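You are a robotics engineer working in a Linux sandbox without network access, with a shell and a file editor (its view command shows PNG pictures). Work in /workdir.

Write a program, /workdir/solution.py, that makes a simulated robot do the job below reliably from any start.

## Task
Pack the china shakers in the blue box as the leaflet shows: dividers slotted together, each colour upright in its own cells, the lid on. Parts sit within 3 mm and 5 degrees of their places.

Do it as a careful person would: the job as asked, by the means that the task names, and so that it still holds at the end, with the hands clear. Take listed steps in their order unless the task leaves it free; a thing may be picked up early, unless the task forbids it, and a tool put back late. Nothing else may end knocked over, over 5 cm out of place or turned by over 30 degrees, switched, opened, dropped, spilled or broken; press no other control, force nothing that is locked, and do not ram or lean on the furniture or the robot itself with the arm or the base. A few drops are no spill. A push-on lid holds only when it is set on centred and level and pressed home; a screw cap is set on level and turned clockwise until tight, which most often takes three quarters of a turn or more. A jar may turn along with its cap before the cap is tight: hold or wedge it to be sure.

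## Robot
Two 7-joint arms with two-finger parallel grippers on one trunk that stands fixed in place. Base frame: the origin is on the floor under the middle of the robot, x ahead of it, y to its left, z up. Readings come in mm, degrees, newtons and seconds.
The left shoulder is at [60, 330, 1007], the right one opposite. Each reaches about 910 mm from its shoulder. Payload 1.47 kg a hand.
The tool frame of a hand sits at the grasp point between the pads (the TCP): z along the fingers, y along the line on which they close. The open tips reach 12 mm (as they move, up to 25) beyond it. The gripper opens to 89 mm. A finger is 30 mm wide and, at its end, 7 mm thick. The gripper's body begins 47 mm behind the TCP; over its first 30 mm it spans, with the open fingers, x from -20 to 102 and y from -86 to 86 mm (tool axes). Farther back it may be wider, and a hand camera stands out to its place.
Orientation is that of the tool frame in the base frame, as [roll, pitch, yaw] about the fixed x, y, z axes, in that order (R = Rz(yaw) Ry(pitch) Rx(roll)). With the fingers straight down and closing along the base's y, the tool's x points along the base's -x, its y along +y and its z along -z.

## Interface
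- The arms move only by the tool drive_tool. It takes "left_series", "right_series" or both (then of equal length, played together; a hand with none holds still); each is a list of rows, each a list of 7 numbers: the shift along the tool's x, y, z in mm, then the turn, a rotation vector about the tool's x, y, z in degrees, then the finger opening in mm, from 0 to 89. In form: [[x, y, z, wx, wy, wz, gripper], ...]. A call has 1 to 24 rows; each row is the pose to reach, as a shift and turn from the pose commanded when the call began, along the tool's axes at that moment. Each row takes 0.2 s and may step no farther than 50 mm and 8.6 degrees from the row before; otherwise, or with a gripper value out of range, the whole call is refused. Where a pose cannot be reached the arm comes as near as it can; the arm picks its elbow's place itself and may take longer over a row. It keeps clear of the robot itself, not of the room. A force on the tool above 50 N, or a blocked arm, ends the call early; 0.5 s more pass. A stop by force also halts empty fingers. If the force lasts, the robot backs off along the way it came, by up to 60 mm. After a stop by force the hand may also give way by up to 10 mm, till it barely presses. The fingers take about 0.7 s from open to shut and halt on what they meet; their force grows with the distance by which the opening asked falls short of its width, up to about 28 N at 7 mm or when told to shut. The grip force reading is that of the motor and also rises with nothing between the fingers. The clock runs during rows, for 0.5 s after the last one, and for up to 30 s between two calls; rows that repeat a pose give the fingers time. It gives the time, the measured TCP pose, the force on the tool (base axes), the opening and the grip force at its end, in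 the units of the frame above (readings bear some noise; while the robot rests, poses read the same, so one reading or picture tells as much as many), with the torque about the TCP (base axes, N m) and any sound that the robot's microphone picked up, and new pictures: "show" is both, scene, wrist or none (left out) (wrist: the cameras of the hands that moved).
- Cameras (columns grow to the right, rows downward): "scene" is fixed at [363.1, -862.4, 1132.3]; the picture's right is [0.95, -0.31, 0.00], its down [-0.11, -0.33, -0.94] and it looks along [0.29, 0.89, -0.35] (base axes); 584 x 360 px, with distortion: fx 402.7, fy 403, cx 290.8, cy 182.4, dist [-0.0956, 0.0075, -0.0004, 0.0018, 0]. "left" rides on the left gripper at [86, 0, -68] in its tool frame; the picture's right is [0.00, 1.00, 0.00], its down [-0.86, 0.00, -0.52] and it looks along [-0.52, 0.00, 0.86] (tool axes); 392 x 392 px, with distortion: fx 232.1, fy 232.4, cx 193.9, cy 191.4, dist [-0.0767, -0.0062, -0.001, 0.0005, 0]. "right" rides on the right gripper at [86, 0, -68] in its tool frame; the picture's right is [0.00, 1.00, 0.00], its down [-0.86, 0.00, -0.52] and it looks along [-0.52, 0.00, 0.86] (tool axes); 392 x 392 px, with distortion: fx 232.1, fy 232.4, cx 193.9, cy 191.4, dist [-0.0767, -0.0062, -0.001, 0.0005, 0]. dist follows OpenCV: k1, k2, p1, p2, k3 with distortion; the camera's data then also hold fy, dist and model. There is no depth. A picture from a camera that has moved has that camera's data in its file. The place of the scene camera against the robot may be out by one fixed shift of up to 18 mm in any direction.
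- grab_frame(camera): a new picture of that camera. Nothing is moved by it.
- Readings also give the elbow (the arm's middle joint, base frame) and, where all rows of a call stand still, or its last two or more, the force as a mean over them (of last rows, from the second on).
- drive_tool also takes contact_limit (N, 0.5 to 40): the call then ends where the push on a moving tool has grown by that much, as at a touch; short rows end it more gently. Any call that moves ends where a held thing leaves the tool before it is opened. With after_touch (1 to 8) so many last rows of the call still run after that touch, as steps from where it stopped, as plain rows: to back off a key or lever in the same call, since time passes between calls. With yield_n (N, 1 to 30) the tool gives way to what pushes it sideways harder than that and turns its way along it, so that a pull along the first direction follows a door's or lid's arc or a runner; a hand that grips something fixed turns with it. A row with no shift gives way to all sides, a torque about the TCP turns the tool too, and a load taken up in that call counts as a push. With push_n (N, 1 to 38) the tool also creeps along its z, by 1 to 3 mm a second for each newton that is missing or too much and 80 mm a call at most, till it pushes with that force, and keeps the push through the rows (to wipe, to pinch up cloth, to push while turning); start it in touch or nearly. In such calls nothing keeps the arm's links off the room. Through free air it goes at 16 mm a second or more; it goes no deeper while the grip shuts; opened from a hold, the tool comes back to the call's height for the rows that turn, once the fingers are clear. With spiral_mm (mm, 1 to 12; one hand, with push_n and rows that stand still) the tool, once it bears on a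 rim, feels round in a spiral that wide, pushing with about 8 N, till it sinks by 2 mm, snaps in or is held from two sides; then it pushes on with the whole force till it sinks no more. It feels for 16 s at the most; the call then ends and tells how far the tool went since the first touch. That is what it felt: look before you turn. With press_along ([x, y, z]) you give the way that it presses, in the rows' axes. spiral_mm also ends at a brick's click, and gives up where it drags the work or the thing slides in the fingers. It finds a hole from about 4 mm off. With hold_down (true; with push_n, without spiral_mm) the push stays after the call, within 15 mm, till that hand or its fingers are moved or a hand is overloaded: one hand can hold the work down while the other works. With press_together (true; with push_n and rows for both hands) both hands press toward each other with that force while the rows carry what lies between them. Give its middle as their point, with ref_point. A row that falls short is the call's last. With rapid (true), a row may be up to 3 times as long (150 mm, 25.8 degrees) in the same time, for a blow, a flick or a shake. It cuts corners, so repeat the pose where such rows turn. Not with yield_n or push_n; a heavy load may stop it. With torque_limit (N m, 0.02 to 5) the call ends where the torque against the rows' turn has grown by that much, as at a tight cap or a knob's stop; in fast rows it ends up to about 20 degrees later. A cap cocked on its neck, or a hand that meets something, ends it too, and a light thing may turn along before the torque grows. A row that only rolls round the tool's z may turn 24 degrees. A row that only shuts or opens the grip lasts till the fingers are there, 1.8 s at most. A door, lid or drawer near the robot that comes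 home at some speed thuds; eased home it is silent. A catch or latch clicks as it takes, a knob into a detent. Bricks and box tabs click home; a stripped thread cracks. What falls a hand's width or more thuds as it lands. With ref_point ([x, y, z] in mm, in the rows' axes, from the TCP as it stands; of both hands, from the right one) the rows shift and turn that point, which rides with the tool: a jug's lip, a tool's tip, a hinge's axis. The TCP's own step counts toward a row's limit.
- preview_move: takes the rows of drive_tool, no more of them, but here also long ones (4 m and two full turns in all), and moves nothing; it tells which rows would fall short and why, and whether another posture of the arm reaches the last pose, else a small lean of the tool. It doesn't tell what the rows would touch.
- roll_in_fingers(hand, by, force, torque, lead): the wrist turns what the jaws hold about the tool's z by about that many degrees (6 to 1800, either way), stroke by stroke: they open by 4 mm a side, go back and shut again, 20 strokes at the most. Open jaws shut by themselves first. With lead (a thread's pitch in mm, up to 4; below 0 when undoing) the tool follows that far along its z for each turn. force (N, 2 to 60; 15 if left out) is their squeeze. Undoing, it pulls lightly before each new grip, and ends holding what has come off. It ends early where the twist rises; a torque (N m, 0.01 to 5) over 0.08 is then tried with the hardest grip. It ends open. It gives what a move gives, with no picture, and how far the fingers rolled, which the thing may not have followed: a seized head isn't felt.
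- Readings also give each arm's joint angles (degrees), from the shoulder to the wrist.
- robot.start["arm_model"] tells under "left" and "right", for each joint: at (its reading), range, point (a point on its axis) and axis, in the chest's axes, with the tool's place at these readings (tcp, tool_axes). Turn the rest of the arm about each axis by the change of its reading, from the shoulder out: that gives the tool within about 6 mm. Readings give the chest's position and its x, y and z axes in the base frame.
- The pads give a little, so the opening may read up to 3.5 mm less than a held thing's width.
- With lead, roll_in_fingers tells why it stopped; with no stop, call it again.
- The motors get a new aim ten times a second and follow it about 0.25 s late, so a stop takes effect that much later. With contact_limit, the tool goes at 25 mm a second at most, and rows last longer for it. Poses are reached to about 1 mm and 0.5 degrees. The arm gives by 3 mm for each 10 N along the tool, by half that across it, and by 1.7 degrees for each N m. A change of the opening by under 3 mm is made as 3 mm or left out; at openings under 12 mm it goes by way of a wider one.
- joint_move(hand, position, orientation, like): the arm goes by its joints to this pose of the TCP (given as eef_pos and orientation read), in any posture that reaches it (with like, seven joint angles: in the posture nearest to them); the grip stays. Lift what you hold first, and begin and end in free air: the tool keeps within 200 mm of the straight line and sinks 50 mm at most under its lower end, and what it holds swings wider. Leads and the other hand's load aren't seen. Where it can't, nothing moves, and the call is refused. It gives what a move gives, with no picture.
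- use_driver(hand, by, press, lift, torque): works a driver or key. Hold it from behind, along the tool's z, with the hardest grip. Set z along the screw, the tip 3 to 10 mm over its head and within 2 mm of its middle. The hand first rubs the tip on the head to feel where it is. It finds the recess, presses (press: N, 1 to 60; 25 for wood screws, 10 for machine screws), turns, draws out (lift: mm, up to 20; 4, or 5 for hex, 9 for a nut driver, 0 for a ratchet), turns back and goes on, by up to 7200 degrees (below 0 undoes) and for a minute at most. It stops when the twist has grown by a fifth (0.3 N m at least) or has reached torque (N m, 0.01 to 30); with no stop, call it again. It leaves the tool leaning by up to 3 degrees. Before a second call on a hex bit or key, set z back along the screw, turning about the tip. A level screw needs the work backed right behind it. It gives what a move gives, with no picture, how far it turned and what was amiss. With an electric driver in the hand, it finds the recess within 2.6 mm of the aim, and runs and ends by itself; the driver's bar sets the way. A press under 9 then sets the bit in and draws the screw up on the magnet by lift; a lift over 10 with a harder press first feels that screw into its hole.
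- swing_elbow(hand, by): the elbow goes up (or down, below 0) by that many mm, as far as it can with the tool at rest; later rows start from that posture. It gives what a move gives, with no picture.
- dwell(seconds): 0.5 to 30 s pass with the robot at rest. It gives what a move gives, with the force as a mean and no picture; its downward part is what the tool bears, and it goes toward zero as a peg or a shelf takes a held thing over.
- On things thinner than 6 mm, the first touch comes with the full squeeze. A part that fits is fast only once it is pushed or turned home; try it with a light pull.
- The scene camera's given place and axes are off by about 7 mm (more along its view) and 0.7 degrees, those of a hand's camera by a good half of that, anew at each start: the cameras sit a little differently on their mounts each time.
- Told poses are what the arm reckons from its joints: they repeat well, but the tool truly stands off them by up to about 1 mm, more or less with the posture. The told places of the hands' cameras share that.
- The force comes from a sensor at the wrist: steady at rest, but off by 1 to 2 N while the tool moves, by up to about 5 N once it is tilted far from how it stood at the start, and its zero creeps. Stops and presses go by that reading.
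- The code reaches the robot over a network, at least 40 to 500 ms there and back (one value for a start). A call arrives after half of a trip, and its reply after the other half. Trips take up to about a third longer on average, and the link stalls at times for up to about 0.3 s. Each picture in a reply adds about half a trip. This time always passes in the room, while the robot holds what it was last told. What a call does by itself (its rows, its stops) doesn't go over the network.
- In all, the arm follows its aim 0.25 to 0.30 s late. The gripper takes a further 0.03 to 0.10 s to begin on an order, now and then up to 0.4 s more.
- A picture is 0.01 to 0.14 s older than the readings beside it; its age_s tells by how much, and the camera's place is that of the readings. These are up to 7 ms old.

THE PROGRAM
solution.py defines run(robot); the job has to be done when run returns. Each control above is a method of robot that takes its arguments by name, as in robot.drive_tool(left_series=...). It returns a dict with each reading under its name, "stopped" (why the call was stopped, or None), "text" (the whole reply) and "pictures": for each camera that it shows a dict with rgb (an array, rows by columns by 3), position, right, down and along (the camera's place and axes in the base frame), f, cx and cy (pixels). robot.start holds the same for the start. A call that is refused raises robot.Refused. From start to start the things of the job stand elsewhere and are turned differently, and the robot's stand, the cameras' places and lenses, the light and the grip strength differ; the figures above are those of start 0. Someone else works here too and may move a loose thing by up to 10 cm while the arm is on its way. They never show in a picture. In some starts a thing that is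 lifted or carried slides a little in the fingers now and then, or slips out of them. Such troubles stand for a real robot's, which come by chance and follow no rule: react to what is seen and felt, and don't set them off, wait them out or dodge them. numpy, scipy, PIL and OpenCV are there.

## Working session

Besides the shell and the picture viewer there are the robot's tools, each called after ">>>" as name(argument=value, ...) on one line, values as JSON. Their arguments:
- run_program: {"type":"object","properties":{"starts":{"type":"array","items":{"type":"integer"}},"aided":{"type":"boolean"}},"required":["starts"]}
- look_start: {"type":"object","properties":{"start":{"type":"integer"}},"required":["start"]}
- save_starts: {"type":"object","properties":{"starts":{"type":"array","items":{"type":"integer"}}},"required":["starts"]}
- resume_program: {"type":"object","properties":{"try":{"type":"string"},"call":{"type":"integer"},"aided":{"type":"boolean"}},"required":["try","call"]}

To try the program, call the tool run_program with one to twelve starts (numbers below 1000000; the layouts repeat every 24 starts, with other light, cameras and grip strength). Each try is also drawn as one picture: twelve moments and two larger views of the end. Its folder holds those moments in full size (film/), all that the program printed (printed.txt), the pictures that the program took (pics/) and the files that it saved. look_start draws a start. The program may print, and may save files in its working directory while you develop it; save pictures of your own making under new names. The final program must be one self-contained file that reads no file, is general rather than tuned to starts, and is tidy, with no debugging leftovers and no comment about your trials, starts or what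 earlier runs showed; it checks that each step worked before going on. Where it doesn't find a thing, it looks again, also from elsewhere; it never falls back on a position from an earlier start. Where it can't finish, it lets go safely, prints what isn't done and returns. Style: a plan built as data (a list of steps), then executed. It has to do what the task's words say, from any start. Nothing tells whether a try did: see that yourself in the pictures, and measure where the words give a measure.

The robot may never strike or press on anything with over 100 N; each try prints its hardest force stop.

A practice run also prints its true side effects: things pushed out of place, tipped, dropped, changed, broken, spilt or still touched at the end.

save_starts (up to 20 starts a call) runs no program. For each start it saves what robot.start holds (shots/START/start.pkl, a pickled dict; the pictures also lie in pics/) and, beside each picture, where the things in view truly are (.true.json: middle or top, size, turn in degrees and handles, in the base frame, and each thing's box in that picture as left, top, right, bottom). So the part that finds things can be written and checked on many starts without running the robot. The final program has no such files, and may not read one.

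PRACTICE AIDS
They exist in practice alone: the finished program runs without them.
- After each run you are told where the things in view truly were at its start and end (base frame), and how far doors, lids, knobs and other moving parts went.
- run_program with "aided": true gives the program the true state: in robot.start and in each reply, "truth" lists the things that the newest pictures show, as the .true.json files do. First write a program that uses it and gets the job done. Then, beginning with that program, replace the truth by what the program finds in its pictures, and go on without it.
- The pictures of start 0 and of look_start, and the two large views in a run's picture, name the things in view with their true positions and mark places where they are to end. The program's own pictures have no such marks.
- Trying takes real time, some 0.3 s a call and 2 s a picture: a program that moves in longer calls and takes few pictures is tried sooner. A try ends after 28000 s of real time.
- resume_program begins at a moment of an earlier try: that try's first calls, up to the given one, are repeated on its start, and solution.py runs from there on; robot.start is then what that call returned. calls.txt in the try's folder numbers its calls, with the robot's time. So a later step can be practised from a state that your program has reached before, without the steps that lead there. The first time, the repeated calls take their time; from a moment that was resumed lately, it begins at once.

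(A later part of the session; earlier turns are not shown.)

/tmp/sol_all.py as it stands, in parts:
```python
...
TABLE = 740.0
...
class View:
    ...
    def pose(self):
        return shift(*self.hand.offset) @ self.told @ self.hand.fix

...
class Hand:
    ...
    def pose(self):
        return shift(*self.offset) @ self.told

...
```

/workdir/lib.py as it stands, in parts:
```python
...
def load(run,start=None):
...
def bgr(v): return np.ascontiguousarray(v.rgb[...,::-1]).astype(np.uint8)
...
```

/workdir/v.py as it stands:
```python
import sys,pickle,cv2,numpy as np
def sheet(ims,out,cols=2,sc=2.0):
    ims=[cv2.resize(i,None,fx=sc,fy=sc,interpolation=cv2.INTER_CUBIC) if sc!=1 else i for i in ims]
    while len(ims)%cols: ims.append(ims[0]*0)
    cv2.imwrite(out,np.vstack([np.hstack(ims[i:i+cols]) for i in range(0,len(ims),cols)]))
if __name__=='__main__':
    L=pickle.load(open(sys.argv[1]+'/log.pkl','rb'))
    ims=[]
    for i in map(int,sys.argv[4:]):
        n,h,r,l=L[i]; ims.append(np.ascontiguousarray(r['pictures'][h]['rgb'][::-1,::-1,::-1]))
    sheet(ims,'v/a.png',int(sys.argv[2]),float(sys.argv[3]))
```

View /workdir/v/a.png

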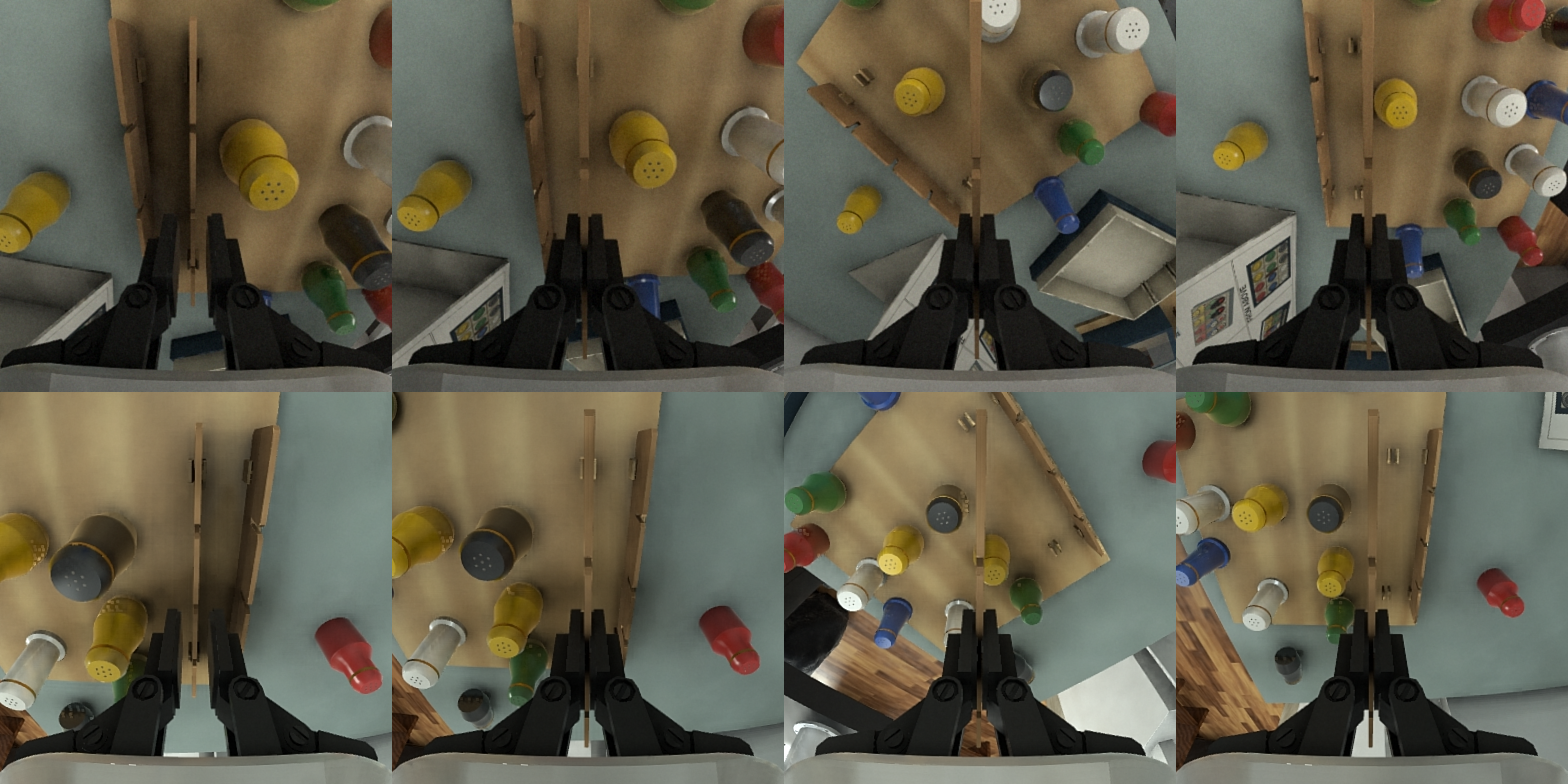

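```bash
cd /workdir && export OMP_NUM_THREADS=1 OPENBLAS_NUM_THREADS=1 && grep -h "gap" runs/010_start{26,27,28,29,32,33}/dbg.txt | sed 's/china shaker//; s/  */ /g; s/\[ /[/g; s/-0\. /0 /g; s/0\. /0 /g' | cut -c1-170 && python3 - <<'E'
from lib import *
ims=[]
for run in ('010_start27','010_start28','010_start33'):
    H,V,L=load(run)
    ls=[v for v in V.values() if v.name=='lift']
    for v in (ls[1],ls[2],ls[4]): ims.append(cv2.resize(bgr(v)[:,170:222],None,fx=3,fy=3,interpolation=cv2.INTER_CUBIC))
    print(ls[1].pose[2,3]-TABLE)
cv2.imwrite('v/a.png',(255*(np.hstack(ims)/255)**.7).astype(np.uint8))
E
```

```text
long divider t=96.5 gap 2.9 | 2.9 [0 0.2 0.2] 0 | 2.9 [-0.1 -0.5 -0.2] 0 | 2.9 [-0.2 0.9 -0.7] 0 | 2.9 [-0.6 0.4 -0.4] 0
red t=116.7 gap 23.9 | 23.9 [-0.7 -0.2 1.4] 1 | 23.9 [-0.8 -0.6 0.6] 1 | 23.9 [-0.9 -0.3 0.6] 1 | 23.9 [-0.7 0.5 0.3] 1
blue t=137.2 gap 23.6 | 23.6 [0 0.6 0.1] 0 | 23.6 [0.1 -0.2 -0.1] 0 | 23.6 [0.2 0.5 0.6] 0 | 23.6 [-0.2 0.2 0.6] 0
green t=157.3 gap 22.0 | 22.0 [-1.3 0.4 -0.3] 1 | 22.0 [-0.7 0.7 -0.7] 1 | 22.0 [-1.1 0.4 0.1] 1 | 22.0 [-0.7 0.9 -0.4] 1
white t=176.8 gap 29.5 | 29.5 [0.3 -0.3 0.3] 0 | 29.5 [0.4 0.6 0.5] 0 | 29.5 [-0.4 -0.1 0.7] 0 | 29.5 [0.7 0.5 0 ] 0
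white t=196.3 gap 30.1 | 30.1 [1. 0 -0.5] 0 | 30.1 [0 0.4 0 ] 0 | 30.1 [0.5 -0.1 -0.4] 0 | 30.1 [0.3 0.2 -0.6] 0
long divider t=95.2 gap 3.3 | 2.9 [0.4 -0.3 0.8] 0 | 2.9 [-0.1 -0.8 0.5] 0 | 2.9 [-0.4 -0.4 0.4] 0 | 2.9 [0 0.3 -0.2] 0
red t=113.1 gap 24.0 | 24.0 [-0.1 -0.5 -0.4] 1 | 24.0 [0 0.1 -0.2] 1 | 24.0 [-0.1 -0.6 -0.3] 1 | 24.0 [-0.7 -0.6 -0.2] 1
yellow t=129.4 gap 28.8 | 28.8 [-1.1 -0.4 0.1] 0 | 28.8 [-1.7 -0.2 -0.1] 0 | 28.8 [-1.1 -0.5 -0.2] 0 | 28.8 [-0.8 -0.6 0.6] 0
yellow t=145.7 gap 28.8 | 28.8 [-0.4 -1.2 0 ] 1 | 28.8 [-0.7 -0.5 0.4] 1 | 28.8 [-0.4 -1.5 -0.4] 1 | 28.8 [-0.2 -1.4 -0.4] 1
blue t=161.5 gap 23.5 | 23.5 [-0.9 -0.7 -0.8] 1 | 23.5 [-1.1 0.1 -0.3] 1 | 23.5 [-0.4 -0.4 -0.8] 1 | 23.5 [-0.4 -0.2 -0.7] 1
green t=178.4 gap 22.0 | 22.0 [-1.5 -0.2 0.9] 1 | 22.0 [-1.7 -0.7 1.4] 1 | 22.0 [-0.5 -0.2 0.9] 1 | 21.6 [-0.1 -0.3 4.3] 0
long divider t=103.1 gap 3.1 | 2.9 [-0.1 0.1 0.4] 1 | 2.9 [0.2 0.4 0.6] 0 | 2.9 [-0.2 0.1 -0.1] 0 | 2.9 [-0.1 0.5 -1.6] 1
red t=120.1 gap 24.0 | 24.0 [0.4 0.5 -0.3] 1 | 24.0 [1. 0.7 -0.1] 0 | 24.0 [0.5 0.9 0.3] 0 | 24.0 [0.8 0.4 0.8] 0
yellow t=136.0 gap 28.8 | 28.8 [-1.2 0.8 0.8] 1 | 28.8 [-1.1 -0.3 0.8] 1 | 28.8 [-0.7 0.7 0.7] 0 | 28.8 [-0.8 0.6 0.6] 0
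blue t=151.4 gap 24.0 | 24.0 [0.1 0.2 0.1] 0 | 24.0 [0 -0.2 0.4] 0 | 24.0 [-0.8 0.1 0 ] 0 | 24.0 [-0.5 0.3 -0.2] 0
blue t=167.8 gap 23.6 | 23.6 [0.6 0.7 -0.6] 1 | 23.6 [0.4 0.1 -0.2] 1 | 23.6 [-0.1 -0.2 -0.4] 1 | 23.6 [0.6 0.5 -0.6] 0
green t=183.8 gap 22.1 | 22.1 [-1.4 0.5 0.4] 1 | 22.1 [-1.5 0.4 0.7] 0 | 22.1 [-1.4 0.5 0.2] 1 | 22.1 [-1.3 -0.1 0.1] 1
long divider t=110.0 gap 2.9 | 2.9 [0.2 0 -0.8] 0 | 2.9 [0.3 -0.6 -1.2] 0 | 2.9 [-0.1 0.3 -1.4] 0 | 2.9 [0 -0.3 -1.6] 0
red t=128.3 gap 24.1 | 24.1 [0 -0.1 0.5] 0 | 24.1 [-0.8 -0.2 -0.5] 0 | 24.1 [-1. 0 -0.1] 0 | 24.1 [-0.3 0.2 -0.2] 0
red t=144.8 gap 24.1 | 24.1 [-0.5 0.1 -0.3] 1 | 24.1 [-1.2 0.5 0 ] 1 | 24.1 [-0.2 -0.1 -0.1] 1 | 24.1 [-0.3 -0.1 -0.5] 1
yellow t=160.3 gap 29.2 | 29.2 [-0.1 -0.2 0.7] 0 | 29.2 [-0.8 -0.1 0 ] 0 | 29.2 [-0.4 0.1 0.4] 0 | 29.2 [-0.7 -0.5 0.4] 0
blue t=175.8 gap 23.8 | 23.8 [0.1 -0.1 0.2] 0 | 23.8 [0.4 -0.1 0.4] 1 | 23.8 [0.2 -0.4 0.4] 0 | 23.8 [0.1 -0.3 0.6] 1
blue t=193.1 gap 24.1 | 24.1 [-1. -0.2 -0.8] 1 | 24.1 [-1.5 0.2 0.5] 1 | 24.1 [0.1 -0.4 0 ] 1 | 24.1 [-0.3 -0.7 -0.6] 1
long divider t=95.9 gap 3.1 | 3.1 [-1.2 -0.3 -0.7] 0 | 3.1 [-0.9 -0.7 -0.2] 0 | 3.1 [-0.5 0.3 0 ] 0 | 3.1 [-0.9 -0.2 -0.3] 0
red t=115.8 gap 23.9 | 23.9 [0.8 -0.8 -0.1] 1 | 23.9 [0.6 0.3 0.1] 0 | 23.9 [0.3 -0.3 0.6] 0 | 23.9 [0.4 -0.2 0.6] 1
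red t=134.2 gap 23.9 | 23.9 [0 -0.5 -0.4] 1 | 23.9 [-0.2 -0.5 0.2] 1 | 23.9 [-0.4 -0.2 0.5] 1 | 23.9 [-0.2 -1.1 0.4] 1
yellow t=152.4 gap 29.1 | 29.1 [1.6 -0.4 0.2] 0 | 29.1 [1.9 -0.6 0.2] 1 | 29.1 [1.4 -0.2 0.3] 1 | 29.1 [1.5 -0.4 0 ] 1
yellow t=170.2 gap 29.1 | 28.9 [0.2 -0.2 2. ] 0 | 28.9 [-0.3 0 2.3] 0 | 28.9 [-0.5 -0.1 2.5] 0 | 28.9 [0.1 -0.4 2.3] 0
green t=187.8 gap 22.1 | 22.1 [0.1 -0.8 1.1] 0 | 21.6 [-0.6 -0.4 1.8] 0 | 21.6 [-0.5 -0.2 2.5] 0 | 21.6 [0.1 -0.6 2.1] 0
179.0
178.29999999999995
179.79999999999995
```

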